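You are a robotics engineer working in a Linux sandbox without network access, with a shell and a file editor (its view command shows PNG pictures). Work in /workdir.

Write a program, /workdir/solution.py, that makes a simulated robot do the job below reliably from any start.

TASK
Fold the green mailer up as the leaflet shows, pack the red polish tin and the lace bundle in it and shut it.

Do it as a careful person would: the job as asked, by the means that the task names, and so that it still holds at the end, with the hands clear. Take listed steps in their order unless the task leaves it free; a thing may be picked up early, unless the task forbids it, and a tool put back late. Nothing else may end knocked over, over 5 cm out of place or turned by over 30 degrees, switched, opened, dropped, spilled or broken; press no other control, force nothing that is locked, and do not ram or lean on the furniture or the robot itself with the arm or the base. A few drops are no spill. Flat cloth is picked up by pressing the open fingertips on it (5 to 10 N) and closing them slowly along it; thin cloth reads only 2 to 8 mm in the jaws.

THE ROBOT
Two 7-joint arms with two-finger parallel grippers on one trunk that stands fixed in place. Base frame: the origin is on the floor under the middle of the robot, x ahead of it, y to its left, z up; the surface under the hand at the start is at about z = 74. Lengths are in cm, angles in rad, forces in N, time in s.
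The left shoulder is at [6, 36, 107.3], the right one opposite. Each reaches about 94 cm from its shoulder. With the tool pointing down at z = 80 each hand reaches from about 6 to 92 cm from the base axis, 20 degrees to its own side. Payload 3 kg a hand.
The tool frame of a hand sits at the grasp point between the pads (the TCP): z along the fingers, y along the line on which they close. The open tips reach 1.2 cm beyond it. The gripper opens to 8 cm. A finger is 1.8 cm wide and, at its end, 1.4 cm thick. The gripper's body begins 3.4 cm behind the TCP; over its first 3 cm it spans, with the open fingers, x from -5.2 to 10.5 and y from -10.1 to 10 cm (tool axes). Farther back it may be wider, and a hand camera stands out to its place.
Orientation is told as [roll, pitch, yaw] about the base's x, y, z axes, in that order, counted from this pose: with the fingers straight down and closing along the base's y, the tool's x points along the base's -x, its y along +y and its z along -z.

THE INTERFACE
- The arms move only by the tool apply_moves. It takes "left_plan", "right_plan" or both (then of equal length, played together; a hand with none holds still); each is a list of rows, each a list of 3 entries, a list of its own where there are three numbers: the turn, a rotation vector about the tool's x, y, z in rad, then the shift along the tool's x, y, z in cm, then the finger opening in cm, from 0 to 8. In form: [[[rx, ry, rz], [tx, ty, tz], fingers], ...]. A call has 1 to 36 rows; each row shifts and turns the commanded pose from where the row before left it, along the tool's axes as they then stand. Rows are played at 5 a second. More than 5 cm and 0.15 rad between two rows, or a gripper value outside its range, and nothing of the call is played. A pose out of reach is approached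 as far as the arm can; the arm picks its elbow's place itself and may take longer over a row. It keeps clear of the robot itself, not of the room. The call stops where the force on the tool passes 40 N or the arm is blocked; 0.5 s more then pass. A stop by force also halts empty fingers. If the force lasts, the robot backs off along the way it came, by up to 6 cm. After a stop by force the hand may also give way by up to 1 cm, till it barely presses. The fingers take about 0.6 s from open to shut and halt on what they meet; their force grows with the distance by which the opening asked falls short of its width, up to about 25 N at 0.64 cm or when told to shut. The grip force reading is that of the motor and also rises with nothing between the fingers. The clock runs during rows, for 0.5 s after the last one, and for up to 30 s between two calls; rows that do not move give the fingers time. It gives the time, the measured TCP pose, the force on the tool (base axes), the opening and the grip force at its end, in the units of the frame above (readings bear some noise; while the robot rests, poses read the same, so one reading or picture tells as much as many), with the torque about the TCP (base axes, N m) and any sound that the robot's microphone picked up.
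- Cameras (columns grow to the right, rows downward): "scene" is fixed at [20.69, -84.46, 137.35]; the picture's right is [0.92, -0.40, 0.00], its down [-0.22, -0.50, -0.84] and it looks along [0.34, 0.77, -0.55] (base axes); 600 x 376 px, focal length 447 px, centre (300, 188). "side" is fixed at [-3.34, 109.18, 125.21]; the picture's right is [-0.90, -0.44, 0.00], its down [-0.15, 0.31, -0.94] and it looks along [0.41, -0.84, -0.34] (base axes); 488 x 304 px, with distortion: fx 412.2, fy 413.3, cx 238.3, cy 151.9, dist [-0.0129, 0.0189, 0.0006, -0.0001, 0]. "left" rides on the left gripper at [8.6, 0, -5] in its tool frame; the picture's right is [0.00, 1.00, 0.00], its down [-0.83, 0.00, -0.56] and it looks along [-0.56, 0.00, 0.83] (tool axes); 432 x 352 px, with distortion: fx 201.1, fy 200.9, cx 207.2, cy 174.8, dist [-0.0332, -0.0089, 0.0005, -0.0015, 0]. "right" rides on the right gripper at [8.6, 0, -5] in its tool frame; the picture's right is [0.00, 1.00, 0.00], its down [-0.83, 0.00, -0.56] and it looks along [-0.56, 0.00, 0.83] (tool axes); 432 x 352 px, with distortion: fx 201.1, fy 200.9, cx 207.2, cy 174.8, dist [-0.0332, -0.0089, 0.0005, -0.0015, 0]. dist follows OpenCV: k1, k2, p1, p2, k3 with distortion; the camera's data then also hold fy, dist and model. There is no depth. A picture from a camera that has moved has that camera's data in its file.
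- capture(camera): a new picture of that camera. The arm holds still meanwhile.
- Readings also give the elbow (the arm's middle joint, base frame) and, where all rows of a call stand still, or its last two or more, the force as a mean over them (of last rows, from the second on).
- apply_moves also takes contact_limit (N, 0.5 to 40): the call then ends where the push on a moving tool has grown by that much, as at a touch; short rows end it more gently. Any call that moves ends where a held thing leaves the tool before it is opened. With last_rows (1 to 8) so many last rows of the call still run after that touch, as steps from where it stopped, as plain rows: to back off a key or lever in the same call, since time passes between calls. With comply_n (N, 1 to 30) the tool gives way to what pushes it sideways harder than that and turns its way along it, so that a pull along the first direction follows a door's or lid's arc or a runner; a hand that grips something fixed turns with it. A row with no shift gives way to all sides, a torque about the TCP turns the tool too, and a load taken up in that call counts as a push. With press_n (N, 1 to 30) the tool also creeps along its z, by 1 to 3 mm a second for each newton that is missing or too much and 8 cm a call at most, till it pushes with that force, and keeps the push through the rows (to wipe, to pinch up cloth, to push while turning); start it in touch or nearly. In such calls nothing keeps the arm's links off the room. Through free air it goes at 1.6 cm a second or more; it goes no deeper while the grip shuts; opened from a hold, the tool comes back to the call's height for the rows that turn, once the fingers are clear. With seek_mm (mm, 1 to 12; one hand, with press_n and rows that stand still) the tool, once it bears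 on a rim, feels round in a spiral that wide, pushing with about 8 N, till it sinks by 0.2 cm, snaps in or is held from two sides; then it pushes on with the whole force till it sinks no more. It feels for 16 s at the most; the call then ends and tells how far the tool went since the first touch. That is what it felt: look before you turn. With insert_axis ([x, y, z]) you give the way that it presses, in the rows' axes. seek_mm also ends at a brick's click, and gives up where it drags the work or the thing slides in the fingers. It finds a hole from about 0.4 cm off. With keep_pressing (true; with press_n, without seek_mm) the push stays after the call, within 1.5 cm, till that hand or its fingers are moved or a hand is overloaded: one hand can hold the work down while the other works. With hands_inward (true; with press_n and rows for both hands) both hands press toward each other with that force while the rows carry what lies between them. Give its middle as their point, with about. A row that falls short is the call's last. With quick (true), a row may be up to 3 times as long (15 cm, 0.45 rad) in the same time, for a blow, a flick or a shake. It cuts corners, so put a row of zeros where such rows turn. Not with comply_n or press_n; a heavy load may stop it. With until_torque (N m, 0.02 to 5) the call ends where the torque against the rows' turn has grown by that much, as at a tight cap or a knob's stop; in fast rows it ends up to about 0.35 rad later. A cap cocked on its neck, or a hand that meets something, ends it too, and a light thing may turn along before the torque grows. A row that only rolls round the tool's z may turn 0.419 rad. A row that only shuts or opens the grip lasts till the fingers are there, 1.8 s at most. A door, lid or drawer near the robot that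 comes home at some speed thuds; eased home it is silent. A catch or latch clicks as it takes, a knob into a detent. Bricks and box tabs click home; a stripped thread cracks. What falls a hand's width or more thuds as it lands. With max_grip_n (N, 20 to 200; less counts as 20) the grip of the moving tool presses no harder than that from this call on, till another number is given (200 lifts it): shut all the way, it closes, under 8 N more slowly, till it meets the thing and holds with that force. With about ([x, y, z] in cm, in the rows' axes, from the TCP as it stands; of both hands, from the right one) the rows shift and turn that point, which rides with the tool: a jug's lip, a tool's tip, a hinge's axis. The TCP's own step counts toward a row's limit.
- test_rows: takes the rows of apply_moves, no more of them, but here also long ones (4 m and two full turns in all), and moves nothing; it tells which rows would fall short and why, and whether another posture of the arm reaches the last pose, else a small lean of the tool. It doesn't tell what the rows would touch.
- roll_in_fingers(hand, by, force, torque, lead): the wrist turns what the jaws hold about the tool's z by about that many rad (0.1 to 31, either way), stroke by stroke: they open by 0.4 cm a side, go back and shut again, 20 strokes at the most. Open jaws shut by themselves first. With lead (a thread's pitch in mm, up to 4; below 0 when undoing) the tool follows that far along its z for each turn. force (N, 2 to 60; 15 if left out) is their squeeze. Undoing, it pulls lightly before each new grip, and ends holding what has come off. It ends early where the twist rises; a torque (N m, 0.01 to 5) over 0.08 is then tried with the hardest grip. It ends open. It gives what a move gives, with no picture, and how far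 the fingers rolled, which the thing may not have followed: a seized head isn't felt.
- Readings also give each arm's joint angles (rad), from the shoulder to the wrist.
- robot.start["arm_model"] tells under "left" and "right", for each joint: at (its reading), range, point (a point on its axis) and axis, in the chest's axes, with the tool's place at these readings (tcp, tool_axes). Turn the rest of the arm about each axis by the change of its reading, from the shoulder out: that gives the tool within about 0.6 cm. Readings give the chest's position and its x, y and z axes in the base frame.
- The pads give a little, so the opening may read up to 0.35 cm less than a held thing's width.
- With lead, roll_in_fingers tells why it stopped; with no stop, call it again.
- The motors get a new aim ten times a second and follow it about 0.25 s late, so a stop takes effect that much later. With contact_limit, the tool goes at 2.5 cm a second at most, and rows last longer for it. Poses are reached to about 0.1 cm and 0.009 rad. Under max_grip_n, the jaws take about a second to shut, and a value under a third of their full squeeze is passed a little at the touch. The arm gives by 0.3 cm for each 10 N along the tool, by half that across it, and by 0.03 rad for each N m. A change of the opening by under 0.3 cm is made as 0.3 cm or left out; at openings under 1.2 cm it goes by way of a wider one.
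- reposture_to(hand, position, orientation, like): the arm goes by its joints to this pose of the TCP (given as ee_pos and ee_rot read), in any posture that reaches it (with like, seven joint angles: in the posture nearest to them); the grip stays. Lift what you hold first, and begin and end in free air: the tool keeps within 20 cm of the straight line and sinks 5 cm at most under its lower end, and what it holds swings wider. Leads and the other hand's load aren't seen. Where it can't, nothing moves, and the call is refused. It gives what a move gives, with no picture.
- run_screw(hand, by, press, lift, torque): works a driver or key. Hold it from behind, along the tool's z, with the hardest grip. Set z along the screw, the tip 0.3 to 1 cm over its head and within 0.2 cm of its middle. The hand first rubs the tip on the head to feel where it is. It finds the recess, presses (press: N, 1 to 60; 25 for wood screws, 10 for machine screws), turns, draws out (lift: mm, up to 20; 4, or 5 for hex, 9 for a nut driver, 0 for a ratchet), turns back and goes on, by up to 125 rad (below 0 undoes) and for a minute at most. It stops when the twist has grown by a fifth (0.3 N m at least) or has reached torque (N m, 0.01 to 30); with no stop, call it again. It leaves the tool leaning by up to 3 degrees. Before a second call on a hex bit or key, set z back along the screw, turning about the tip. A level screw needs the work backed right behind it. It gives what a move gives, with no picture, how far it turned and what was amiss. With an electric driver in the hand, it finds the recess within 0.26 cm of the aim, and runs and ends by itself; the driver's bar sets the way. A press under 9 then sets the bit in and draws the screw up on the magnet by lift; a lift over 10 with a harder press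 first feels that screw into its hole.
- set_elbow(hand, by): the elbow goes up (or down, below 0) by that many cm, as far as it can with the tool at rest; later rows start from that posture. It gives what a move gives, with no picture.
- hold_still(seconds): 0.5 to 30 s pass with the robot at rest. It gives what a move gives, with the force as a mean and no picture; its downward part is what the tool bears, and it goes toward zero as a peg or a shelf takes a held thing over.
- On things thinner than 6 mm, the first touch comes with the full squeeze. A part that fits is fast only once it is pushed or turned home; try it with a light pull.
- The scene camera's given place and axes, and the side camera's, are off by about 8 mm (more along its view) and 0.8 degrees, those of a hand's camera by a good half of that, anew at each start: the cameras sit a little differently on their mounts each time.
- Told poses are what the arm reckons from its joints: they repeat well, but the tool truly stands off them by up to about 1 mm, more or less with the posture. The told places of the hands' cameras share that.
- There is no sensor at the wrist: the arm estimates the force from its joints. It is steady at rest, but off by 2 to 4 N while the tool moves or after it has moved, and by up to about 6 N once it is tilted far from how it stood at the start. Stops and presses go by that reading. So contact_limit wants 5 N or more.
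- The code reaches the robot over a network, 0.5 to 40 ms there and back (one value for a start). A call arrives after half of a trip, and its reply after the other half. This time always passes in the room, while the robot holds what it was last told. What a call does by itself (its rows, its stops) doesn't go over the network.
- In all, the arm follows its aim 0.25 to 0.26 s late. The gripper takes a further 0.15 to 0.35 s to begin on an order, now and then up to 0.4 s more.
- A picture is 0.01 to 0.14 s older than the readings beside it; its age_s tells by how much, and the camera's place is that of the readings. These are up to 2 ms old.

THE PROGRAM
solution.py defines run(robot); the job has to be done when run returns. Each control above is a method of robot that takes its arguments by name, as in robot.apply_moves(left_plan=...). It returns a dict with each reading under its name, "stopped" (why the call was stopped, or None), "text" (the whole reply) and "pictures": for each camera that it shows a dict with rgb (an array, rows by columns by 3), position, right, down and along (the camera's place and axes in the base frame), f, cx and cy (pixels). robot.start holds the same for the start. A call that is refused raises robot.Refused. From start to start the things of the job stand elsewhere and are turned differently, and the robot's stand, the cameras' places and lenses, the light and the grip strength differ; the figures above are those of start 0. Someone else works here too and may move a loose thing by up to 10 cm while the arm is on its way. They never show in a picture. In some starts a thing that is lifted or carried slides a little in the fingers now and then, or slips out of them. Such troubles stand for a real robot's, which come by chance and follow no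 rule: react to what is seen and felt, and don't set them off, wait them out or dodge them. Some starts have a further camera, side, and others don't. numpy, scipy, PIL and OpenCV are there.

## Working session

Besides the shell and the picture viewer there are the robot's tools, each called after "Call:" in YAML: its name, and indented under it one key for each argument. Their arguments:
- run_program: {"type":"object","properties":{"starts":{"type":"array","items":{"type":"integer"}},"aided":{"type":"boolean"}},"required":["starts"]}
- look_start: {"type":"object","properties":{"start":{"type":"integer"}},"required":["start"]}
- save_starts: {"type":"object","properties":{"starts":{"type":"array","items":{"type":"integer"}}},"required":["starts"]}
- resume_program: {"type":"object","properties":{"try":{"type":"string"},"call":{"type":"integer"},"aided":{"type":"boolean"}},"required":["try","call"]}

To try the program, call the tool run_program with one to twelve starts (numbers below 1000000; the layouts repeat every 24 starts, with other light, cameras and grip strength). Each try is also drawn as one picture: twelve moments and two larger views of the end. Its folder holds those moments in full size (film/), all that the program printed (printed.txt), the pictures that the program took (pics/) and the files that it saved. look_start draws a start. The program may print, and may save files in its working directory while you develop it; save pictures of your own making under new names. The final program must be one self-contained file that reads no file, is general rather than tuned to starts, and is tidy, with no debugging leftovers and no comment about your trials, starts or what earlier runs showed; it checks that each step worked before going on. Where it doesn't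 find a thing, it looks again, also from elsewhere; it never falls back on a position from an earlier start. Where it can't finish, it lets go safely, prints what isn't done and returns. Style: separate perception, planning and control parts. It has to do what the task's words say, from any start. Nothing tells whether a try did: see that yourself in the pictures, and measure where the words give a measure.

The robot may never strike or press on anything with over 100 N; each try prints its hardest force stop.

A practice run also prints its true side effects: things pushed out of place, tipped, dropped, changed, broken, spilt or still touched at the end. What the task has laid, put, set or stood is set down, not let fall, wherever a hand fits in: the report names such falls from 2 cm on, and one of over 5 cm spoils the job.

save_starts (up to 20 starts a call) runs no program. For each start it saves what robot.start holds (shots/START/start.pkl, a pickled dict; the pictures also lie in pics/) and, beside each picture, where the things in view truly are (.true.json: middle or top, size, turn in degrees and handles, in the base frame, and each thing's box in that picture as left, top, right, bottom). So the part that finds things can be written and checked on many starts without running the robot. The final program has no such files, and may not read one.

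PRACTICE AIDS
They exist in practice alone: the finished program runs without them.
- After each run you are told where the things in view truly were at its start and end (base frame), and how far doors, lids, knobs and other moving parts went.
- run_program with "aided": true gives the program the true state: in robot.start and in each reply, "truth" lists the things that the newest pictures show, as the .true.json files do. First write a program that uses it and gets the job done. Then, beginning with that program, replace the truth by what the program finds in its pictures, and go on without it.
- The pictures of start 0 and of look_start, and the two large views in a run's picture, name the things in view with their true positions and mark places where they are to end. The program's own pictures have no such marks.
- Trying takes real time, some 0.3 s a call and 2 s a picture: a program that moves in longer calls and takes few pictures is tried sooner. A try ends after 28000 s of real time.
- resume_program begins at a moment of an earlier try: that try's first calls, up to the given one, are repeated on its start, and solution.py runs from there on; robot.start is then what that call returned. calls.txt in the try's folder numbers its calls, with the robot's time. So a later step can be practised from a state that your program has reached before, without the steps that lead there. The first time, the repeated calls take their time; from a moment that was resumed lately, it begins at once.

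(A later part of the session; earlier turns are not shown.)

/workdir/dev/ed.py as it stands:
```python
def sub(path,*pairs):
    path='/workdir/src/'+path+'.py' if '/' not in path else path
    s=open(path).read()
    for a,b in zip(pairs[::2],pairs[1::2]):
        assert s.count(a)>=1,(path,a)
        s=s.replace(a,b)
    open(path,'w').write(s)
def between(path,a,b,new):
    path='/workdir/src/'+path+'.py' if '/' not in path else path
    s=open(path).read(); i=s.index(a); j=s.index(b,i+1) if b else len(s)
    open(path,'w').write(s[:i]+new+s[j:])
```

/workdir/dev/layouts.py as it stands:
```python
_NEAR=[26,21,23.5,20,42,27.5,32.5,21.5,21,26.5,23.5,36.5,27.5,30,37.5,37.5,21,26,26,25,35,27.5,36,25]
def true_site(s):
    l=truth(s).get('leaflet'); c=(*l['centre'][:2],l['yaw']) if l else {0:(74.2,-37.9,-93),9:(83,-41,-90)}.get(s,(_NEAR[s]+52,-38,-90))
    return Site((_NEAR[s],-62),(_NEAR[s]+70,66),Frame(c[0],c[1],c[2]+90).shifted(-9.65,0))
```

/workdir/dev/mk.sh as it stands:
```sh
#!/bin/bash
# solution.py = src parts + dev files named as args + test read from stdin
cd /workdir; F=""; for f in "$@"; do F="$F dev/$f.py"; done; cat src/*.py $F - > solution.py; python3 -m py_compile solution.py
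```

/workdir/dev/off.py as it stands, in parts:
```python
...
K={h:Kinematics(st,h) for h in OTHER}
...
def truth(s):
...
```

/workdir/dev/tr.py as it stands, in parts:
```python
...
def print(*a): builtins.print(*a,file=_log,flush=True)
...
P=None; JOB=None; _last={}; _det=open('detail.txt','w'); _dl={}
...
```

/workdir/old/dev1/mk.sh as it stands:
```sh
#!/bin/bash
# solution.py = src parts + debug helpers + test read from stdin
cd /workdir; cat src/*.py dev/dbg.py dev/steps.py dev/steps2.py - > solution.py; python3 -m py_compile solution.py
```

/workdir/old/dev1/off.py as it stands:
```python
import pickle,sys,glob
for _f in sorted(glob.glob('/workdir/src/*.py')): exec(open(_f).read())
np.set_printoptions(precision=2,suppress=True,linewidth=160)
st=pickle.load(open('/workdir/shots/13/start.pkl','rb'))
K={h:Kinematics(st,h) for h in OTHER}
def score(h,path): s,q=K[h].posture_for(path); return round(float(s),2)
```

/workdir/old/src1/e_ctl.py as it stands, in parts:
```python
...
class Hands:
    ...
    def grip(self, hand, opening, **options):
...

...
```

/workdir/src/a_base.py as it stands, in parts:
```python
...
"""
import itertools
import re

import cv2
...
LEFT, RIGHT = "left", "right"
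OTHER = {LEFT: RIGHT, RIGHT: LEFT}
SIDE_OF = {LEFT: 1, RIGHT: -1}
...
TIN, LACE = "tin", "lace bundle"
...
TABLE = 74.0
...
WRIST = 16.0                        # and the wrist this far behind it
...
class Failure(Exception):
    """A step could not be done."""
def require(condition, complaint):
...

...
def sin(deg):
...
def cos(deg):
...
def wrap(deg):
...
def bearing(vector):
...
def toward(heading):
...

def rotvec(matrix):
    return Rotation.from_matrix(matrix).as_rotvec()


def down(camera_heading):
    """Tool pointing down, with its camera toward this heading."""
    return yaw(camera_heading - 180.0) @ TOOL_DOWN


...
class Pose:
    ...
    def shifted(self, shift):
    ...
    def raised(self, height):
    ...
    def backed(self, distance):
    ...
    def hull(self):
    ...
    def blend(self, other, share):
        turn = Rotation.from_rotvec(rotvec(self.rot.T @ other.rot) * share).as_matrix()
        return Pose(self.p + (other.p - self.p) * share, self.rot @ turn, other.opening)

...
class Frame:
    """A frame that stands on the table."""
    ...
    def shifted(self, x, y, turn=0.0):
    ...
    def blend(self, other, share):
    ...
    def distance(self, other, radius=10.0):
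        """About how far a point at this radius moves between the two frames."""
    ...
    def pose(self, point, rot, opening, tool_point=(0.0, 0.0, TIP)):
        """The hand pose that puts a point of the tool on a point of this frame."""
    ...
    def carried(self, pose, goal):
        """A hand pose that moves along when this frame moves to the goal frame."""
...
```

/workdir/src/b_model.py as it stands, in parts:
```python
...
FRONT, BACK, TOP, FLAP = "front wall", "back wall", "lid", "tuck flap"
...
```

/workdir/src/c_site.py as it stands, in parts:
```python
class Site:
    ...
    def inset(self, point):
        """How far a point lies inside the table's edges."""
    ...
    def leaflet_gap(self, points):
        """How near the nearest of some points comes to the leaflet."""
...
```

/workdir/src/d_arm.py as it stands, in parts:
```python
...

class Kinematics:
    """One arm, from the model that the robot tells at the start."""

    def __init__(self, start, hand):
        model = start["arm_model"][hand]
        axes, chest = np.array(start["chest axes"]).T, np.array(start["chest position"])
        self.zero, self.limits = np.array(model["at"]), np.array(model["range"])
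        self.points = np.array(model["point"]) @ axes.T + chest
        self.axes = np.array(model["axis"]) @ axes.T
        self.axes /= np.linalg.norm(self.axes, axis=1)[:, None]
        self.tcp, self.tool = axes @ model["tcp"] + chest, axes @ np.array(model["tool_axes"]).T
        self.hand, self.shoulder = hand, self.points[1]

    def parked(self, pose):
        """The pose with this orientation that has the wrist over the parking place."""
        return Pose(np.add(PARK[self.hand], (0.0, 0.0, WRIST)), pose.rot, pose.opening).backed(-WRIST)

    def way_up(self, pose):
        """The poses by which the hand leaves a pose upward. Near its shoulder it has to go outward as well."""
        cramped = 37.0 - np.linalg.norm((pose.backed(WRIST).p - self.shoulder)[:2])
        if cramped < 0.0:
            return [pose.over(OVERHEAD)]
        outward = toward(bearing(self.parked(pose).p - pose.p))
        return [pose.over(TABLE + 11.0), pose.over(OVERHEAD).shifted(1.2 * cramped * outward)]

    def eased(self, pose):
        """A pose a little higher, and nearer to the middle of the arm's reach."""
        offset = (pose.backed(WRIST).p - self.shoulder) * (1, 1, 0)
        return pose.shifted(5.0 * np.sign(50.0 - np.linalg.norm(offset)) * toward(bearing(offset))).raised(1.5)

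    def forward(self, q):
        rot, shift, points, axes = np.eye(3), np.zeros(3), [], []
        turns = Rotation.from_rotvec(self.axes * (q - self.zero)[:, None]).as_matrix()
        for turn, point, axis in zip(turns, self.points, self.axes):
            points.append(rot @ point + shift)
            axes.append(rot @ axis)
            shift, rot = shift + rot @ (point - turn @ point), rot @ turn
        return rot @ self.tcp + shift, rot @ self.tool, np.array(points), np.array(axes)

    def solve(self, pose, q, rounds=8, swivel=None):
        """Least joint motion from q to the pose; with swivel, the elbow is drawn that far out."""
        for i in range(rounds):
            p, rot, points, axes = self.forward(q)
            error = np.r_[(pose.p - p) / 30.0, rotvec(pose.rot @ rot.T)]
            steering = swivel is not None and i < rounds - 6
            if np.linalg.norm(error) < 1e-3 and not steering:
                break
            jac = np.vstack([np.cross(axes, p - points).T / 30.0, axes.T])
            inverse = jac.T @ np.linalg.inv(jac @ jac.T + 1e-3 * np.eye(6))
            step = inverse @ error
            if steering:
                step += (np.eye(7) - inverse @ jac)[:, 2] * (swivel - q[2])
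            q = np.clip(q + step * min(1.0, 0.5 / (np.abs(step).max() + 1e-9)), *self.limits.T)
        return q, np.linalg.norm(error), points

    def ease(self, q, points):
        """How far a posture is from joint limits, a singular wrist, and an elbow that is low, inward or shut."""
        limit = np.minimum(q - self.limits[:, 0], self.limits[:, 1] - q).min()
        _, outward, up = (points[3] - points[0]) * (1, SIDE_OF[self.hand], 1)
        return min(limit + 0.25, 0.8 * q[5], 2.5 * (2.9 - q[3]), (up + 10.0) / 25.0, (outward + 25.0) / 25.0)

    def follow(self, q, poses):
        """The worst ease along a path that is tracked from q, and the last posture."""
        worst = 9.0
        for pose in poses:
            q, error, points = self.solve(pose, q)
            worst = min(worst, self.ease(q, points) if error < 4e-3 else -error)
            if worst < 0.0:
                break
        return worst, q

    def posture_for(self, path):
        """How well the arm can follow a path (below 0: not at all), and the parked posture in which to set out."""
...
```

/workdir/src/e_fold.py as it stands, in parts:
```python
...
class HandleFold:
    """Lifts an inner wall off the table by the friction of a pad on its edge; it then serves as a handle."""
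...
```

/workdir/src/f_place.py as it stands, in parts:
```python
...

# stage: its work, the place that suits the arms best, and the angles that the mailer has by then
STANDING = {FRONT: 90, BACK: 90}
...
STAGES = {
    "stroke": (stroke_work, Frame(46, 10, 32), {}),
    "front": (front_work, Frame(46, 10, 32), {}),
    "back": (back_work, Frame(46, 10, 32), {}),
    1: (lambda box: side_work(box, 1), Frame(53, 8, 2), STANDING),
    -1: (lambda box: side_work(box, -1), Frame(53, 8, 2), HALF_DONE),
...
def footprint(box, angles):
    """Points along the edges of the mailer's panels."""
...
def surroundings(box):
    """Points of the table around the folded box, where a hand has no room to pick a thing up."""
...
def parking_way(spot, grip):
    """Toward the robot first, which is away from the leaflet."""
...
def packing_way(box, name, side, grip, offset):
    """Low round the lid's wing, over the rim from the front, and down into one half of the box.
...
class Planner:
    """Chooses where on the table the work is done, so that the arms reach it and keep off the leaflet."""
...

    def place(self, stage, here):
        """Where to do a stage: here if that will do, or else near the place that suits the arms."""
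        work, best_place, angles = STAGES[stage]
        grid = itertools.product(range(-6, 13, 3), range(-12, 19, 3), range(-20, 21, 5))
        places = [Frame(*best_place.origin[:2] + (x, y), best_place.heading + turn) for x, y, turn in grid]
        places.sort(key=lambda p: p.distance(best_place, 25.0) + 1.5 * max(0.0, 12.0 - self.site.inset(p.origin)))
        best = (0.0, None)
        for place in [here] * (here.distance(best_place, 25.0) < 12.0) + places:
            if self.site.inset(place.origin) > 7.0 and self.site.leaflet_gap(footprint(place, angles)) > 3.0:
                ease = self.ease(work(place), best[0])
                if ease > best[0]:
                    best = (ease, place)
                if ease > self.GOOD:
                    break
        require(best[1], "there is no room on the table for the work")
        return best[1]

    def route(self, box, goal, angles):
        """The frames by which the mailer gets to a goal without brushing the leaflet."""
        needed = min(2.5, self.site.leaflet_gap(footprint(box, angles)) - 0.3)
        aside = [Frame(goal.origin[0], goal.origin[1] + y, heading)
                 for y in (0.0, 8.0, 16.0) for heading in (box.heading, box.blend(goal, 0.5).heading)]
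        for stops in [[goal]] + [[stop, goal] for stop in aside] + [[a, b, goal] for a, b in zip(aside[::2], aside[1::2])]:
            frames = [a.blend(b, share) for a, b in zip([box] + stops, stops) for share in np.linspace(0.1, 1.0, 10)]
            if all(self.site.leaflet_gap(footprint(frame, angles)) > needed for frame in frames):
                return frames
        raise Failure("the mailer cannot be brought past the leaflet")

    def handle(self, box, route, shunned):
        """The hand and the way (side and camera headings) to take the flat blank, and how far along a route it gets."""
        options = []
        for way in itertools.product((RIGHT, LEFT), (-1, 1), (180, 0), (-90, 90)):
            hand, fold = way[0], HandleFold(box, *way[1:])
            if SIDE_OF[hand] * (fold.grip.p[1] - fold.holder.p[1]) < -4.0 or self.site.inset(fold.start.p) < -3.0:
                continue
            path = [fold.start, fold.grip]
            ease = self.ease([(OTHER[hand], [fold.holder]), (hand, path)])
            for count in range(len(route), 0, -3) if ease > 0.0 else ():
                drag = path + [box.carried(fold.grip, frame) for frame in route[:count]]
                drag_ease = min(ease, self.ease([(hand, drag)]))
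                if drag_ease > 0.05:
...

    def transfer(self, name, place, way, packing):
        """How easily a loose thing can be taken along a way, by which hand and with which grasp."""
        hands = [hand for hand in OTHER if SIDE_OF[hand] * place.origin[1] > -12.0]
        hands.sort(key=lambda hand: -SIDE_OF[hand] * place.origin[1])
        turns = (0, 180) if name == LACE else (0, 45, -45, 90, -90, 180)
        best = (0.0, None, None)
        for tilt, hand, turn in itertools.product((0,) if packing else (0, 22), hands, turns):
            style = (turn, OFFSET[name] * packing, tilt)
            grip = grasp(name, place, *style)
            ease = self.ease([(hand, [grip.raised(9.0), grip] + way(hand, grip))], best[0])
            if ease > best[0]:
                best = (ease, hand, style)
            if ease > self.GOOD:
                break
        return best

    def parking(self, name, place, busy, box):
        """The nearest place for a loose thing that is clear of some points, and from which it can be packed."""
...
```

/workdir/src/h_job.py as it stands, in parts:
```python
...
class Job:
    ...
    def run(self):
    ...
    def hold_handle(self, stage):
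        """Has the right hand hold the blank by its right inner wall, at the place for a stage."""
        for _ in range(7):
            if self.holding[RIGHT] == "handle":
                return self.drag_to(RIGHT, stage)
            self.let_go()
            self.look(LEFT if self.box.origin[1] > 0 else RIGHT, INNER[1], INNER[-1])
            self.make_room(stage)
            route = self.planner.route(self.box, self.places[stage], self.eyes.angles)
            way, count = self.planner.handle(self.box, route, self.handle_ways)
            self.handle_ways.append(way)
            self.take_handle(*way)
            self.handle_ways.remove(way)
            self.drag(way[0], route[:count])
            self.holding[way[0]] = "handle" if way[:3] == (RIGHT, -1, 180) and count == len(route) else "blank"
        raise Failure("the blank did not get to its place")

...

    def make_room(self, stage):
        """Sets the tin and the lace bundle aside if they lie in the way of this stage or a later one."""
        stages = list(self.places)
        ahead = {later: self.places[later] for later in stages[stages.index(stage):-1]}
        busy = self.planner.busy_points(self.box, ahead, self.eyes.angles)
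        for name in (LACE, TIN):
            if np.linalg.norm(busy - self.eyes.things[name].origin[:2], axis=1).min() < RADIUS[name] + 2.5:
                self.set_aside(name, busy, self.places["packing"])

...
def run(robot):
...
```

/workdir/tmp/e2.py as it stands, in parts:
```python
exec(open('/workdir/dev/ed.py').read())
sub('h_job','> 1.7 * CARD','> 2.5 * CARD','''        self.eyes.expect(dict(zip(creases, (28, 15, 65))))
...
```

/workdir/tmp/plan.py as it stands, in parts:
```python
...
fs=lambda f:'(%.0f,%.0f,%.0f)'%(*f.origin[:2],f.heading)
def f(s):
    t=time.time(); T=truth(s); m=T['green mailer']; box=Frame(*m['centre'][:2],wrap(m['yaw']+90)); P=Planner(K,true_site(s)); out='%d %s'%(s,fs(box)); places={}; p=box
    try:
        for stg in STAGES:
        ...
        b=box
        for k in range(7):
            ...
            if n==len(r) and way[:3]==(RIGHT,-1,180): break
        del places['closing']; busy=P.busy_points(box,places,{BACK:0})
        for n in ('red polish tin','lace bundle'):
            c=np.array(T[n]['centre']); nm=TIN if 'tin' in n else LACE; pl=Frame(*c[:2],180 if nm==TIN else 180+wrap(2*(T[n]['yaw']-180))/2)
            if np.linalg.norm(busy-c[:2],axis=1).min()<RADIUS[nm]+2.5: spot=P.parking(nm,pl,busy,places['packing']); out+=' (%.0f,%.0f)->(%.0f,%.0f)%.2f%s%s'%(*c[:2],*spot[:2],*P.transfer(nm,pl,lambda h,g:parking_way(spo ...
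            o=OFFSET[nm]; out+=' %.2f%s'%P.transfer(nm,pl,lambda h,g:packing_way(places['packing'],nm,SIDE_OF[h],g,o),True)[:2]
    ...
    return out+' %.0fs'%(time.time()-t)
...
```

```bash
cd /workdir && export OMP_NUM_THREADS=1 && cat > tmp/e3.py <<'E'
exec(open('/workdir/dev/ed.py').read())
between('d_arm','    def ease(self, q, points):','    def follow','''    def ease(self, q, points, pose):
        """How far a posture is from joint limits, a singular wrist, the robot's body, and a low or inward elbow."""
        limit = np.minimum(q - self.limits[:, 0], self.limits[:, 1] - q).min()
        _, outward, up = (points[3] - points[0]) * (1, SIDE_OF[self.hand], 1)
        body = min(4.0 * (2.88 - q[3]), (self.extension(pose) - 22.0) / 8.0)
        return min(limit + 0.25, 0.8 * q[5], body, (up + 10.0) / 25.0, (outward + 25.0) / 25.0)

''')
sub('d_arm','self.ease(q, points) if','self.ease(q, points, pose) if',
'''        cramped = 37.0 - np.linalg.norm((pose.backed(WRIST).p - self.shoulder)[:2])
''','''        cramped = 37.0 - self.extension(pose)
''','''        offset = (pose.backed(WRIST).p - self.shoulder) * (1, 1, 0)
        return pose.shifted(5.0 * np.sign(50.0 - np.linalg.norm(offset)) * toward(bearing(offset))).raised(1.5)
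''','''        outward = toward(bearing(pose.backed(WRIST).p - self.shoulder))
        return pose.shifted(5.0 * np.sign(50.0 - self.extension(pose)) * outward).raised(1.5)
''','''    def parked(self, pose):''','''    def extension(self, pose):
        """How far out from the shoulder the wrist is, seen from above."""
        return float(np.hypot(*(pose.p - WRIST * pose.rot[:, 2] - self.shoulder)[:2]))

    def parked(self, pose):''')
E
python3 tmp/e3.py; cat > tmp/scan.py <<'E'
exec(open('/workdir/dev/off.py').read())
from multiprocessing import Pool
def f(a):
    stg,x,y,h=a
    return min(K[hand].posture_for(path)[0] for hand,path in STAGES[stg][0](Frame(x,y,h)))
with Pool() as P:
  for stg,hs,xs,ys in (('stroke',(17,32),(43,46,49,52),(1,7,13)),('front',(17,32),(43,46,49,52),(1,7,13)),('back',(17,32),(43,46,49,52),(1,7,13)),('closing',(-8,2),(47,50,53,56),(2,8,14)),(-1,(-3,5),(47,50,53,56),(2,8,14))):
    for h in hs:
        r=np.array(P.map(f,[(stg,x,y,h) for y in ys for x in xs])).reshape(len(ys),-1)
        print(stg,'h',h,'x',xs,*['y%d %s'%(y,v) for y,v in zip(ys,r)])
E
time python3 tmp/scan.py
```

```text
stroke h 17 x (43, 46, 49, 52) y1 [ 0.51 -0.05 -0.1  -0.24] y7 [ 0.48  0.49 -0.01 -0.16] y13 [ 0.47  0.48 -0.06 -0.1 ]
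stroke h 32 x (43, 46, 49, 52) y1 [ 0.52  0.48  0.48 -0.05] y7 [0.46 0.47 0.46 0.5 ] y13 [0.45 0.48 0.48 0.51]
front h 17 x (43, 46, 49, 52) y1 [0.35 0.39 0.55 0.57] y7 [0.15 0.29 0.38 0.36] y13 [-0.01 -0.07  0.14  0.3 ]
front h 32 x (43, 46, 49, 52) y1 [ 0.56  0.6   0.52 -0.02] y7 [ 0.45  0.48  0.47 -0.06] y13 [ 0.1   0.26 -0.01 -0.04]
back h 17 x (43, 46, 49, 52) y1 [-0.02 -0.17 -0.31 -0.44] y7 [-0.07 -0.09 -0.24 -0.38] y13 [-0.02 -0.03 -0.18 -0.33]
back h 32 x (43, 46, 49, 52) y1 [ 0.43  0.4  -0.03 -0.14] y7 [ 0.44  0.54 -0.07 -0.1 ] y13 [ 0.47  0.43 -0.06 -0.08]
closing h -8 x (47, 50, 53, 56) y2 [ 0.28  0.3   0.32 -0.04] y8 [-0.02 -0.01  0.28  0.35] y14 [0.21 0.29 0.36 0.37]
closing h 2 x (47, 50, 53, 56) y2 [0.41 0.47 0.48 0.49] y8 [0.32 0.38 0.44 0.48] y14 [0.23 0.3  0.37 0.44]
-1 h -3 x (47, 50, 53, 56) y2 [0.2  0.36 0.24 0.24] y8 [0.35 0.24 0.21 0.23] y14 [0.22 0.22 0.22 0.24]
-1 h 5 x (47, 50, 53, 56) y2 [0.35 0.27 0.3  0.34] y8 [0.25 0.25 0.28 0.31] y14 [0.22 0.24 0.27 0.3 ]
real	0m18.567s
user	0m34.585s
sys	0m0.115s
```

```bash
cd /workdir && export OMP_NUM_THREADS=1 && cat > tmp/e4.py <<'E'
exec(open('/workdir/dev/ed.py').read())
sub('d_arm','''        """How far a posture is from joint limits, a singular wrist, the robot's body, and a low or inward elbow."""''',
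'''        """How far a posture is from joint limits, singularities, the robot's body, and a low or inward elbow."""''',
'''min(limit + 0.25, 0.8 * q[5], body, (up''','''min(limit + 0.25, 0.8 * q[5], 0.5 * (q[3] - 0.4), body, (up''')
sub('f_place','Frame(46, 10, 32)','Frame(45, 7, 32)')
between('f_place','    def place(self, stage, here):','    def transfer(','''    def place(self, stage, here):
        """Where to do a stage: here if that will do, or else near the place that suits the arms."""
        work, best_place, angles = STAGES[stage]
        grid = itertools.product(range(-6, 13, 3), range(-9, 22, 3), range(-20, 21, 5))
        places = [Frame(*best_place.origin[:2] + (x, y), best_place.heading + turn) for x, y, turn in grid]
        places.sort(key=lambda p: p.distance(best_place, 25.0) + 1.5 * max(0.0, 12.0 - self.site.inset(p.origin)))
        best = (0.0, None)
        for place in [here] * (here.distance(best_place, 25.0) < 12.0) + places:
            if self.site.inset(place.origin) > 7.0 and self.site.leaflet_gap(footprint(place, angles)) > 3.0:
                ease = self.ease(work(place), best[0])
                for off in (1.0, -1.0):             # the mailer never gets there exactly
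                    if ease > best[0]:
                        ease = min(ease, 4.0 * self.ease(work(place.shifted(0.7 * off, -0.7 * off, 1.5 * off))))
                if ease > best[0]:
                    best = (ease, place)
                if ease > self.GOOD:
                    break
        require(best[1], "there is no room on the table for the work")
        return best[1]

    def routes(self, box, goal, angles):
        """The ways, as frames, by which the mailer gets to a goal without brushing the leaflet."""
        needed = min(2.5, self.site.leaflet_gap(footprint(box, angles)) - 0.3)
        pivots = [goal.origin + (x, y, 0) for x, y in ((0, 0), (0, 8), (8, 0), (0, 16), (8, 10), (8, -10), (16, 0))]
        turns = [[Frame(x, y, box.heading), Frame(x, y, goal.heading)] for x, y, _ in pivots]
        for stops in [[]] + [[start.blend(end, 0.5)] for start, end in turns[:2]] + turns:
            legs = zip([box] + stops, stops + [goal])
            frames = [a.blend(b, share) for a, b in legs
                      for share in np.linspace(0.0, 1.0, 2 + int(a.distance(b, 25.0) / 4.0))[1:]]
            if all(self.site.leaflet_gap(footprint(frame, angles)) > needed and self.site.inset(frame.origin) > 4.0
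                   for frame in frames[::-1]):
                yield frames

    def route(self, box, goal, angles):
        frames = next(self.routes(box, goal, angles), None)
        require(frames, "the mailer cannot be brought past the leaflet")
        return frames

    def handles(self, box, shunned):
        """The ways (hand, side, its camera's heading and the other's) to take the flat blank, the best first."""
        ways = {}
        for way in itertools.product((RIGHT, LEFT), (-1, 1), (180, 0), (-90, 90)):
            hand, fold = way[0], HandleFold(box, *way[1:])
            crossed = SIDE_OF[hand] * (fold.grip.p[1] - fold.holder.p[1]) < -4.0
            if not crossed and self.site.inset(fold.start.p) > -3.0:
                ease = self.ease([(OTHER[hand], [fold.holder]), (hand, [fold.start, fold.grip])])
                merit = min(ease, 0.25) + 0.3 * (way[:3] == USUAL_HANDLE) + 0.1 * (way[3] < 0)
                if ease > 0.02:
                    ways[way[:3]] = max(ways.get(way[:3], ()), (merit - 0.25 * shunned.count(way), way))
        return [way for _, way in sorted(ways.values(), reverse=True)]

    def handle(self, box, goal, angles, shunned):
        """The way to take the flat blank that brings it nearest to a goal, and its route."""
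        ways, turn = self.handles(box, shunned), wrap(goal.heading - box.heading)
        spots = [goal.origin + (x, y, 0) for x, y in ((0, 0), (7, 0), (3, 9), (3, -9), (14, 0), (11, 10), (11, -10))]
        stops = [Frame(x, y, goal.heading - np.sign(turn) * short)
                 for short in (*range(0, int(abs(turn)) - 10, 20), abs(turn)) for x, y, _ in spots]
        for needed, stop, way in itertools.product((0.15, 0.02), stops, ways):
            hand, fold = way[0], HandleFold(box, *way[1:])
            last = stop is stops[0] and way[:3] == USUAL_HANDLE
            if (last or stop.distance(box) > 4.0) and self.ease([(hand, [box.carried(fold.grip, stop)])]) > needed:
                for route in itertools.islice(self.routes(box, stop, angles), 6):
                    drag = [fold.start, fold.grip] + [box.carried(fold.grip, frame) for frame in route]
                    if self.ease([(hand, drag)], needed) > needed:
                        return way, route
        raise Failure("neither hand can take the blank")

    def busy_points(self, route, places, angles, way=None):
        """Points low over the table that the mailer and the hands pass, along a route and until the box is packed."""
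        points, box = [footprint(frame, angles) for frame in route], route[-1]
        if way:
            points += [HandleFold(frame, *way[1:]).grip.hull() for frame in route]
            points += [HandleFold(route[0], *way[1:]).start.hull()]
        for stage, place in places.items():
            angles = {**angles, **STAGES[stage][2]}
            points += [footprint(frame, angles) for frame in self.route(box, place, angles)]
            points += [pose.hull() for _, path in STAGES[stage][0](place) for pose in path]
            box = place
        points = np.vstack(points + [surroundings(box)])
        return points[points[:, 2] < TABLE + 4.5, :2]

''')
sub('f_place','''# stage: its work,''','''USUAL_HANDLE = (RIGHT, -1, 180)     # the hold on the blank that the first stages begin with

# stage: its work,''')
sub('h_job','''            self.make_room(stage)
            route = self.planner.route(self.box, self.places[stage], self.eyes.angles)
            way, count = self.planner.handle(self.box, route, self.handle_ways)
''','''            way, route = self.planner.handle(self.box, self.places[stage], self.eyes.angles, self.handle_ways)
            self.make_room(stage, route, way)
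''','''            self.drag(way[0], route[:count])
            self.holding[way[0]] = "handle" if way[:3] == (RIGHT, -1, 180) and count == len(route) else "blank"
''','''            self.drag(way[0], route)
            if way[:3] == USUAL_HANDLE and route[-1].distance(self.places[stage]) < 0.1:
                self.holding[RIGHT] = "handle"
''','''    def make_room(self, stage):
        """Sets the tin and the lace bundle aside if they lie in the way of this stage or a later one."""
''','''    def make_room(self, stage, route=(), way=None):
        """Sets the tin and the lace bundle aside if they lie in the way of a route, this stage or a later one."""
''','''self.planner.busy_points(self.box, ahead, self.eyes.angles)''','''self.planner.busy_points([self.box, *route], ahead, self.eyes.angles, way)''')
s=open('/workdir/tmp/plan.py').read()
i=s.index('        b=box\n'); j=s.index("        for n in ('red")
s=s[:i]+'''        b=box; t1=time.time(); first=None
        for k in range(7):
            way,r=P.handle(b,places['stroke'],{},[]); out+=' %s%d>%s'%(way[0],way[1],fs(r[-1]) if r[-1].distance(places['stroke'])>.1 else ''); first=first or ([b]+r,way); b=r[-1]
            if b.distance(places['stroke'])<.1 and way[:3]==(RIGHT,-1,180): break
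        out+=' {%.0fs}'%(time.time()-t1)
        del places['closing']; busy=P.busy_points(first[0],places,{BACK:0},first[1])
'''+s[j:]
s=s.replace("""'->(%.0f,%.0f)%.2f%s%s'""","X").replace("""' (%.0f,%.0f)->(%.0f,%.0f)%.2f%s%s'%(*c[:2],*spot[:2],*P.transfer(nm,pl,lambda h,g:parking_way(spot,g),False))""","""' ->(%.0f,%.0f)%.2f'%(*spot[:2],P.transfer(nm,pl,lambda h,g:parking_way(spot,g),False)[0])""")
open('/workdir/tmp/plan.py','w').write(s)
E
python3 tmp/e4.py; time timeout 570 python3 tmp/plan.py
```

```text
real	9m30.008s
user	0m0.327s
sys	0m0.022s
```

```bash
cd /workdir && export OMP_NUM_THREADS=1 && pkill -f tmp/plan.py; (timeout 500 python3 -u tmp/plan.py 13 4 0 16 19 21 9 11 > tmp/plan.out 2>&1 &) ; sleep 200; cat tmp/plan.out
```

```text
13 (51,9,7) st:(45,7,32) fr:(42,7,27) 1:(53,8,2) -1:(53,8,7) cl:(50,11,-8) R-1> {1s} ->(61,42)0.54 0.30L ->(46,-36)0.66 0.42R 21s
4 (59,7,21) st:(54,7,42) fr:(54,7,22) ba:(54,7,47) 1:(53,8,2) -1:(56,8,2) R-1> {1s} 0.54L ->(58,-36)0.52 0.45R 25s
0 (45,11,18) fr:(39,-2,17) ba:(45,7,32) 1:(53,8,2) -1:(50,5,-3) cl:(53,29,-3)[0.23] R-1> {1s} ->(61,42)0.73 0.42L ->(49,-42)0.41 0.49R 147s
```

```bash
cd /workdir && export OMP_NUM_THREADS=1 && cat > tmp/prof.py <<'E'
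exec(open('/workdir/dev/off.py').read()); exec(open('/workdir/dev/layouts.py').read())
import cProfile,pstats
P=Planner(K,true_site(13))
cProfile.run("P.place('front',Frame(45,7,32));P.place('closing',Frame(53,8,2))",'/tmp/p')
pstats.Stats('/tmp/p').sort_stats('cumtime').print_stats(22)
E
python3 tmp/prof.py | cut -c1-130 | tail -28; cat tmp/plan.out | tail -5
```

```text
   Ordered by: cumulative time
   List reduced from 166 to 22 due to restriction <22>

   ncalls  tottime  percall  cumtime  percall filename:lineno(function)
        1    0.000    0.000   15.096   15.096 {built-in method builtins.exec}
        1    0.001    0.001   15.096   15.096 <string>:1(<module>)
        2    0.020    0.010   15.095    7.548 <string>:139(place)
       61    0.006    0.000   14.494    0.238 <string>:128(ease)
       52    0.009    0.000   13.315    0.256 <string>:80(posture_for)
     7397    1.149    0.000   12.849    0.002 <string>:47(solve)
      651    0.027    0.000    8.134    0.012 <string>:70(follow)
    42148    1.320    0.000    5.583    0.000 <string>:87(rotvec)
    29956    3.048    0.000    3.443    0.000 <string>:38(forward)
      478    0.010    0.000    1.335    0.003 <string>:140(dense)
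     6841    0.118    0.000    0.718    0.000 <string>:131(blend)
     5351    0.053    0.000    0.607    0.000 <string>:135(steps_to)


13 (51,9,7) st:(45,7,32) fr:(42,7,27) 1:(53,8,2) -1:(53,8,7) cl:(50,11,-8) R-1> {1s} ->(61,42)0.54 0.30L ->(46,-36)0.66 0.42R 21s
4 (59,7,21) st:(54,7,42) fr:(54,7,22) ba:(54,7,47) 1:(53,8,2) -1:(56,8,2) R-1> {1s} 0.54L ->(58,-36)0.52 0.45R 25s
0 (45,11,18) fr:(39,-2,17) ba:(45,7,32) 1:(53,8,2) -1:(50,5,-3) cl:(53,29,-3)[0.23] R-1> {1s} ->(61,42)0.73 0.42L ->(49,-42)0.41 0.49R 147s
16 (45,4,-15) st:(51,13,47) fr:(54,28,12)[0.18] ba:(45,13,32) 1:(53,8,2) -1:(47,29,7)[0.09] pa:(53,8,2) cl:(53,29,-3)[0.23] L1>(58,13,47) L1>(65,13,47) L1>(58,13,47) L1>(65,13,47) L1>(58,13,47) L1>(65,13,47) L1>(58,13,47) {26s} ->(37,54)0.27 0.49L 0.00None 198s
19 (45,-11,121) st:(45,7,32) fr:(45,7,27) ba:(45,7,32) 1:(53,8,2) -1:(53,8,7) cl:(53,11,2) L-1>(48,16,32) R-1> {4s} ->(37,48)0.46 0.27L 0.63R 26s
```

```bash
cd /workdir && export OMP_NUM_THREADS=1 && pkill -f tmp/plan.py; cat > tmp/e5.py <<'E'
exec(open('/workdir/dev/ed.py').read())
sub('a_base','''def rotvec(matrix):
    return Rotation.from_matrix(matrix).as_rotvec()
''','''def rotvec(matrix):
    return cv2.Rodrigues(matrix)[0][:, 0]


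def turned(vector):
    """The rotation matrix of a rotation vector."""
    return cv2.Rodrigues(vector)[0]
''','''        turn = Rotation.from_rotvec(rotvec(self.rot.T @ other.rot) * share).as_matrix()
''','''        turn = turned(rotvec(self.rot.T @ other.rot) * share)
''')
between('d_arm','    def forward(self, q):','    def ease(','''    def forward(self, q):
        """The TCP, the tool's axes, and for each joint a point on its axis and that axis."""
        move, placed = np.eye(4), []
        for angle, (across, square), line in zip(q - self.zero, self.twists, self.lines):
            placed.append(move @ line)
            move = move + move @ (math.sin(angle) * across + (1.0 - math.cos(angle)) * square)
        points, axes = np.array(placed)[:, :3].transpose(2, 0, 1)
        return move[:3, :3] @ self.tcp + move[:3, 3], move[:3, :3] @ self.tool, points, axes

    def solve(self, pose, q, rounds=8, swivel=None):
        """Least joint motion from q to the pose; with swivel, the elbow is drawn that far out."""
        for i in range(rounds):
            p, rot, points, axes = self.forward(q)
            error = np.concatenate([(pose.p - p) / 30.0, rotvec(pose.rot @ rot.T)])
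            steering = swivel is not None and i < rounds - 6
            if error @ error < 1e-6 and not steering:
                break
            jac = np.concatenate([np.einsum("ijk,nj,nk->in", CROSS, axes, (p - points) / 30.0), axes.T])
            inverse = np.linalg.solve(jac @ jac.T + DAMPING, jac).T
            step = inverse @ error
            if steering:
                step += (np.eye(7)[2] - inverse @ jac[:, 2]) * (swivel - q[2])
            q = (q + step * min(1.0, 0.5 / (abs(step).max() + 1e-9))).clip(*self.limits.T)
        return q, math.sqrt(error @ error), points

''')
sub('d_arm','''        self.points = np.array(model["point"]) @ axes.T + chest
        self.axes = np.array(model["axis"]) @ axes.T
        self.axes /= np.linalg.norm(self.axes, axis=1)[:, None]
''','''        self.lines, self.twists = [], []
        for point, axis in zip(model["point"] @ axes.T + chest, model["axis"] @ axes.T):
            axis, twist = axis / np.linalg.norm(axis), np.zeros((4, 4))
            twist[:3] = np.c_[np.cross(np.eye(3), axis), np.cross(point, axis)]
            self.lines.append(np.array([(*point, 1.0), (*axis, 0.0)]).T)
            self.twists.append((twist, twist @ twist))
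''','''hand, self.points[1]''','''hand, self.lines[1][:3, 0]''','''class Kinematics:''','''CROSS = np.cross(np.eye(3)[:, None], np.eye(3))      # the cross product as a tensor
DAMPING = 1e-3 * np.eye(6)


class Kinematics:''')
sub('a_base','import itertools\n','import itertools\nimport math\n')
E
python3 tmp/e5.py; cat > tmp/t.py <<'E'
exec(open('/workdir/dev/off.py').read()); exec(open('/workdir/dev/layouts.py').read())
q=np.array([-2.,1.06,0.99,2.96,-2.37,0.39,2.04]); print(K['left'].forward(q)[0],K['left'].forward(q)[2][[3,5]])
for v in (1e-6,1e-4,1e-2,3.1,3.14159): print(np.abs(rotvec(turned(np.array([.6,0,.8])*v))/v-[.6,0,.8]).max(),end=' ')
P=Planner(K,true_site(16)); t=time.time()
for stg,pl in ((-1,(53,14,2)),(-1,(53,20,2)),(-1,(53,26,2)),(-1,(59,20,2)),(-1,(47,20,-8)),(-1,(53,20,17)),('front',(48,16,22)),('front',(51,19,12)),('front',(45,13,42)),('closing',(53,14,2)),('closing',(53,20,2))):
    w=STAGES[stg][0](Frame(*pl))
    print(stg,pl,*['%s%.2f/g%.0f'%(h[0],K[h].posture_for(p)[0],P.site.leaflet_gap(np.vstack([x.hull() for x in K[h].way_up(p[0])+p]))) for h,p in w])
print(time.time()-t)
E
python3 tmp/t.py
```

```text
[33.51 30.78 81.32] [[ -0.11  65.96 118.8 ]
 [ 22.82  46.09  93.87]]
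0.8 1.9861223776729275e-08 1.6612267117466217e-12 1.2212453270876722e-15 1.3267892176023883e-06 -1 (53, 14, 2) r0.40/g7 r0.25/g-2 r0.54/g-5 r0.58/g10 l0.50/g36
-1 (53, 20, 2) r0.41/g13 r0.25/g0 r0.48/g-3 r0.67/g15 l0.49/g42
-1 (53, 26, 2) r0.44/g18 r0.12/g2 r0.36/g-2 r0.59/g21 l0.49/g48
-1 (59, 20, 2) r0.55/g11 r0.26/g-2 r0.50/g-3 r0.59/g14 l0.50/g40
-1 (47, 20, -8) r-0.00/g16 r0.17/g9 r0.44/g5 r0.52/g20 l0.46/g43
-1 (53, 20, 17) r0.63/g12 r0.35/g-0 r0.50/g-4 r0.65/g14 l0.45/g41
front (48, 16, 22) r0.42/g-4 l-0.11/g36
front (51, 19, 12) r0.43/g-3 l0.02/g37
front (45, 13, 42) r-0.17/g-2 l0.55/g31
closing (53, 14, 2) l0.37/g25 l0.50/g36 l0.52/g33 l0.52/g35 r0.47/g15 r0.40/g-5
closing (53, 20, 2) l0.30/g31 l0.52/g42 l0.45/g39 l0.48/g41 r0.49/g20 r0.33/g-2
2.0099079608917236
```

```bash
cd /workdir && export OMP_NUM_THREADS=1 && cat > tmp/e6.py <<'E'
exec(open('/workdir/dev/ed.py').read())
between('f_place','    def handles(self, box, shunned):','    def busy_points(','''    def handles(self, box, holds, shunned=()):
        """The ways (a hold, and the heading of the other hand's camera) to take the flat blank, the best first."""
        ways = []
        for hold in holds:
            hand, options = hold[0], []
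            for way in (hold + (-90,), hold + (90,)):
                fold = HandleFold(box, *way[1:])
                crossed = SIDE_OF[hand] * (fold.grip.p[1] - fold.holder.p[1]) < -4.0
                if not crossed and self.site.inset(fold.start.p) > -3.0:
                    ease = self.ease([(hand, [fold.start, fold.grip]), (OTHER[hand], [fold.holder])])
                    if ease > 0.02:
                        options.append((min(ease, 0.25) + 0.1 * (way[3] < 0) - 0.25 * shunned.count(way), way))
            ways += sorted(options)[-1:]
        return [way for _, way in sorted(ways, reverse=True)]

    def haul(self, box, ways, goal, angles, needed):
        """One of some ways to take the blank, and a route along which that hand gets it to a goal; or None."""
        for way in ways:
            hand, fold = way[0], HandleFold(box, *way[1:])
            if self.ease([(hand, [box.carried(fold.grip, goal)])], needed) > needed:
                for route in itertools.islice(self.routes(box, goal, angles), 6):
                    drag = [fold.start, fold.grip] + [box.carried(fold.grip, frame) for frame in route]
                    if self.ease([(hand, drag)], needed) > needed:
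                        return way, route
        return None

    def next_haul(self, box, goal, angles, shunned):
        """To the goal by the usual hold; else to where that is possible; else as far round as can be."""
        ways, turn = self.handles(box, HOLDS, shunned), wrap(goal.heading - box.heading)
        spots = itertools.product((0, 6, -5, 12), (0, 8, -8, 16))
        stops = [Frame(*goal.origin[:2] + spot, goal.heading - np.sign(turn) * short)
                 for spot in spots for short in (*range(-15, int(abs(turn)), 15), abs(turn))]
        stops.sort(key=lambda stop: stop.distance(goal, 35.0))

        def hauls():
            for needed in (0.15, 0.02):
                yield self.haul(box, [way for way in ways if way[:3] == HOLDS[0]], goal, angles, needed)
            for needed, stop in itertools.product((0.15, 0.05), stops):
                if self.haul(stop, self.handles(stop, HOLDS[:1]), goal, angles, needed):
                    yield self.haul(box, ways, stop, angles, needed)
            for needed, stop in itertools.product((0.15, 0.02), stops):
                if stop.distance(box) > 4.0:
                    yield self.haul(box, ways, stop, angles, needed)

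        haul = next(filter(None, hauls()), None)
        require(haul, "neither hand can take the blank")
        return haul

''')
sub('f_place','''USUAL_HANDLE = (RIGHT, -1, 180)     # the hold on the blank that the first stages begin with
''','''# holds on the flat blank: hand, side and the heading of the hand's camera. The stages begin with the first.
HOLDS = list(itertools.product((RIGHT, LEFT), (-1, 1), (180, 0)))
''')
sub('h_job','USUAL_HANDLE','HOLDS[0]','self.planner.handle(','self.planner.next_haul(')
sub('/workdir/tmp/plan.py','P.handle(','P.next_haul(')
E
python3 tmp/e6.py; (timeout 1500 python3 -u tmp/plan.py > tmp/plan.out 2>&1 &) ; sleep 420; cat tmp/plan.out
```

```text
0 (45,11,18) fr:(39,-2,17) ba:(45,7,32) 1:(53,8,2) -1:(50,5,-3) cl:(53,29,-3)[0.23] R-1> {0s} ->(61,42)0.73 0.42L ->(49,-42)0.41 0.49R 56s
1 (36,15,-11) st:(45,7,27) fr:(39,-2,12)[0.21] ba:(42,7,32) 1:(53,8,2) -1:(50,8,-8) cl:(53,26,-3)[0.23] R-1> {1s} ->(46,51)0.60 0.63L ->(40,-42)0.25 0.36R 60s
2 (38,-9,20) st:(45,7,32) fr:(39,10,42)[0.23] 1:(53,8,2) -1:(53,5,2) cl:(53,23,-8) R-1> {0s} ->(40,45)0.46 0.45L ->(37,-45)0.35 0.46R 39s
3 (49,1,-15) st:(45,7,32) fr:(39,-2,17) ba:(45,7,32) 1:(53,8,2) -1:(50,5,-3) cl:(50,17,-18)[0.25] R-1> {0s} ->(40,45)0.62 0.45L 0.57R 48s
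4 (59,7,21) st:(54,7,42) fr:(54,7,22) ba:(54,7,47) 1:(53,8,2) -1:(56,8,2) R-1> {0s} 0.54L ->(58,-36)0.52 0.45R 9s
5 (41,-3,-26) st:(45,7,32) fr:(42,4,22) 1:(53,8,2) -1:(53,8,7) cl:(50,14,-13) L1>(51,7,17) R-1> {3s} ->(67,39)0.68 0.37L ->(43,-36)0.47 0.35R 15s
6 (60,6,-17) st:(45,7,32) fr:(45,7,22) ba:(45,7,32) 1:(53,8,2) -1:(53,8,7) cl:(50,11,-8) R-1> {0s} ->(43,48)0.33 0.37L ->(58,-36)0.59 0.48R 9s
7 (51,-6,-16) st:(45,7,32) fr:(45,7,37) 1:(53,8,2) -1:(53,8,7) cl:(50,11,-3) R-1> {0s} ->(37,48)0.49 0.27L 0.00None 8s
8 (36,13,1) st:(42,7,27) fr:(39,-2,12)[0.21] ba:(42,7,32) 1:(53,8,-3) -1:(47,8,-3) cl:(53,29,-3)[0.23] R-1> {1s} ->(49,48)0.56 0.33L ->(46,-42)0.62 0.33R 47s
9 (57,-2,-71) st:(45,7,32) fr:(42,7,27) 1:(53,8,2) -1:(53,8,7) cl:(50,11,-8) R-1>(51,7,32) R-1> {2s} ->(37,51)0.61 0.39L 0.41R 11s
10 (41,-2,7) st:(42,7,27) fr:(54,28,12) ba:(42,7,32) 1:(53,8,2) -1:(50,8,-8) cl:(53,23,2) R-1> {1s} ->(37,54)0.56 0.49L ->(40,-42)0.48 0.45R 44s
11 (63,10,-95) st:(48,7,32) fr:(48,7,22) ba:(48,7,37) 1:(53,8,2) -1:(53,8,7) cl:(50,8,-3) R-1>(43,15,-28) R-1> {114s} ->(46,48)0.61 0.54L 0.58R 122s
12 (41,-6,-33) st:(45,7,32) fr:(42,4,22) 1:(53,8,2) -1:(53,8,7) cl:(50,14,-13) L1>(51,7,17) R-1> {3s} ->(67,39)0.60 0.37L 0.53R 15s
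13 (51,9,7) st:(45,7,32) fr:(42,7,27) 1:(53,8,2) -1:(53,8,7) cl:(50,11,-8) R-1> {0s} ->(61,42)0.54 0.30L ->(46,-36)0.66 0.42R 8s
14 (52,14,-18) st:(48,7,32) fr:(48,7,27) ba:(48,7,37) 1:(53,8,2) -1:(53,8,7) cl:(53,8,-3) R-1> R-1> {1s} ->(46,48)0.44 0.54L ->(64,-33)0.57 0.58R 8s
15 (61,-3,42) st:(48,7,32) fr:(48,7,27) ba:(48,7,37) 1:(53,8,2) -1:(53,8,7) cl:(53,8,-3) L1>(54,-1,32) R-1> {3s} ->(64,39)0.49 0.33L ->(55,-36)0.47 0.68R 10s
16 (45,4,-15) st:(51,13,47) fr:(54,28,12)[0.18] ba:(45,13,32) 1:(53,8,2) -1:(47,29,7)[0.09] pa:(53,8,2) cl:(53,29,-3)[0.23] L1>(57,13,47) R-1> {2s} ->(37,54)0.27 0.49L 0.00None 71s
17 (58,5,66) st:(45,7,32) fr:(42,4,22) 1:(53,8,2) -1:(53,8,7) cl:(50,14,-13) L1>(57,15,47) R-1> {23s} ->(37,48)0.62 0.27L ->(55,-36)0.41 0.68R 37s
18 (44,-13,-8) st:(45,7,32) fr:(45,4,12) ba:(45,7,32) 1:(53,8,2) -1:(53,5,2) cl:(53,23,-8) R-1> {1s} ->(67,36)0.59 0.49L ->(49,-51)0.61 0.52R 32s
19 (45,-11,121) st:(45,7,32) fr:(45,7,27) ba:(45,7,32) 1:(53,8,2) -1:(53,8,7) cl:(53,11,2) L-1>(40,7,32) R-1> {1s} ->(43,48)0.51 0.37L 0.63R 10s
20 (52,-9,119) st:(45,7,32) fr:(45,7,27) ba:(45,7,32) 1:(53,8,2) -1:(53,8,7) cl:(50,8,-3) R1>(45,-1,32) R-1> {3s} ->(67,39)0.70 0.37L ->(55,-36)0.47 0.68R 11s
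21 (55,10,153) st:(42,7,27) fr:(42,-2,12) ba:(42,7,32) 1:(53,8,-3) -1:(47,8,-3) cl:(53,29,-3)[0.22] L-1> R-1> {1s} ->(64,48)0.63 0.26L 0.29R 39s
22 (54,1,7) st:(48,7,32) fr:(48,7,27) ba:(48,7,37) 1:(53,8,2) -1:(53,8,7) cl:(50,8,-3) R-1> {1s} ->(64,39)0.66 0.33L 0.25R 9s
23 (45,2,115) st:(45,7,32) fr:(45,4,12) ba:(45,7,32) 1:(53,8,2) -1:(50,8,7) pa:(53,8,2) cl:(53,23,-8) L-1>(40,7,32) R-1> {1s} ->(40,48)0.30 0.46L ->(40,-36)0.52 0.47R 31s
```

```bash
cd /workdir && export OMP_NUM_THREADS=1 && cat > tmp/t.py <<'E'
exec(open('/workdir/dev/off.py').read()); exec(open('/workdir/dev/layouts.py').read())
for s in (7,16):
    T=truth(s); P=Planner(K,true_site(s)); n='lace bundle'; c=np.array(T[n]['centre']); pl=Frame(*c[:2],180+wrap(2*(T[n]['yaw']-180))/2); box=Frame(53,8,2)
    print(s,c,pl.heading,P.site.low,P.site.leaflet.origin,P.site.leaflet.heading)
    spot=P.parking(LACE,pl,surroundings(box)[:,:2],box); print(spot,P.transfer(LACE,pl,lambda h,g:parking_way(spot,g),False),P.transfer(LACE,Frame(*spot[:2],pl.heading),lambda h,g:packing_way(box,LACE,SIDE_OF[h],g,3.0),True))
E
python3 tmp/t.py; dev/mk.sh tr <<< "TRIES=3"; cat dev/sum.sh
```

```text
7 [ 31.3 -23.5  74.8] 161.0 [ 21.5 -62. ] [ 63.02 -45.44  74.  ] -16.0
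[ 34. -21.  74.] (np.float64(0.3495798503668812), 'right', (0, 0.0, 22)) (np.float64(0.3660588805461842), 'right', (180, 3.0, 0))
16 [ 30.  -27.7  74.8] 224.0 [ 21. -62.] [ 56.52 -41.28  74.  ] 18.0
[ 43. -48.  74.] (np.float64(0.3443200000891853), 'right', (0, 0.0, 22)) (0.2818976143158334, 'right', (0, 3.0, 0))
#!/bin/bash
# sum.sh RUN : short summary of each try of a run
for d in /workdir/runs/$1*; do echo "$(basename $d): $(grep '^==' $d/log.txt | awk '{printf "%s ",$2}')| $(tail -1 $d/log.txt)"; grep -E '^Trying|^Not done|^The mailer|   !|Error|Traceback' $d/log.txt | grep -v "held thing left" | sed 's/(the readings.*//; s/stopped in row//; s/the force on the tool passed its limit//' | cut -c1-130 | sed 's/^/    /'; done
```

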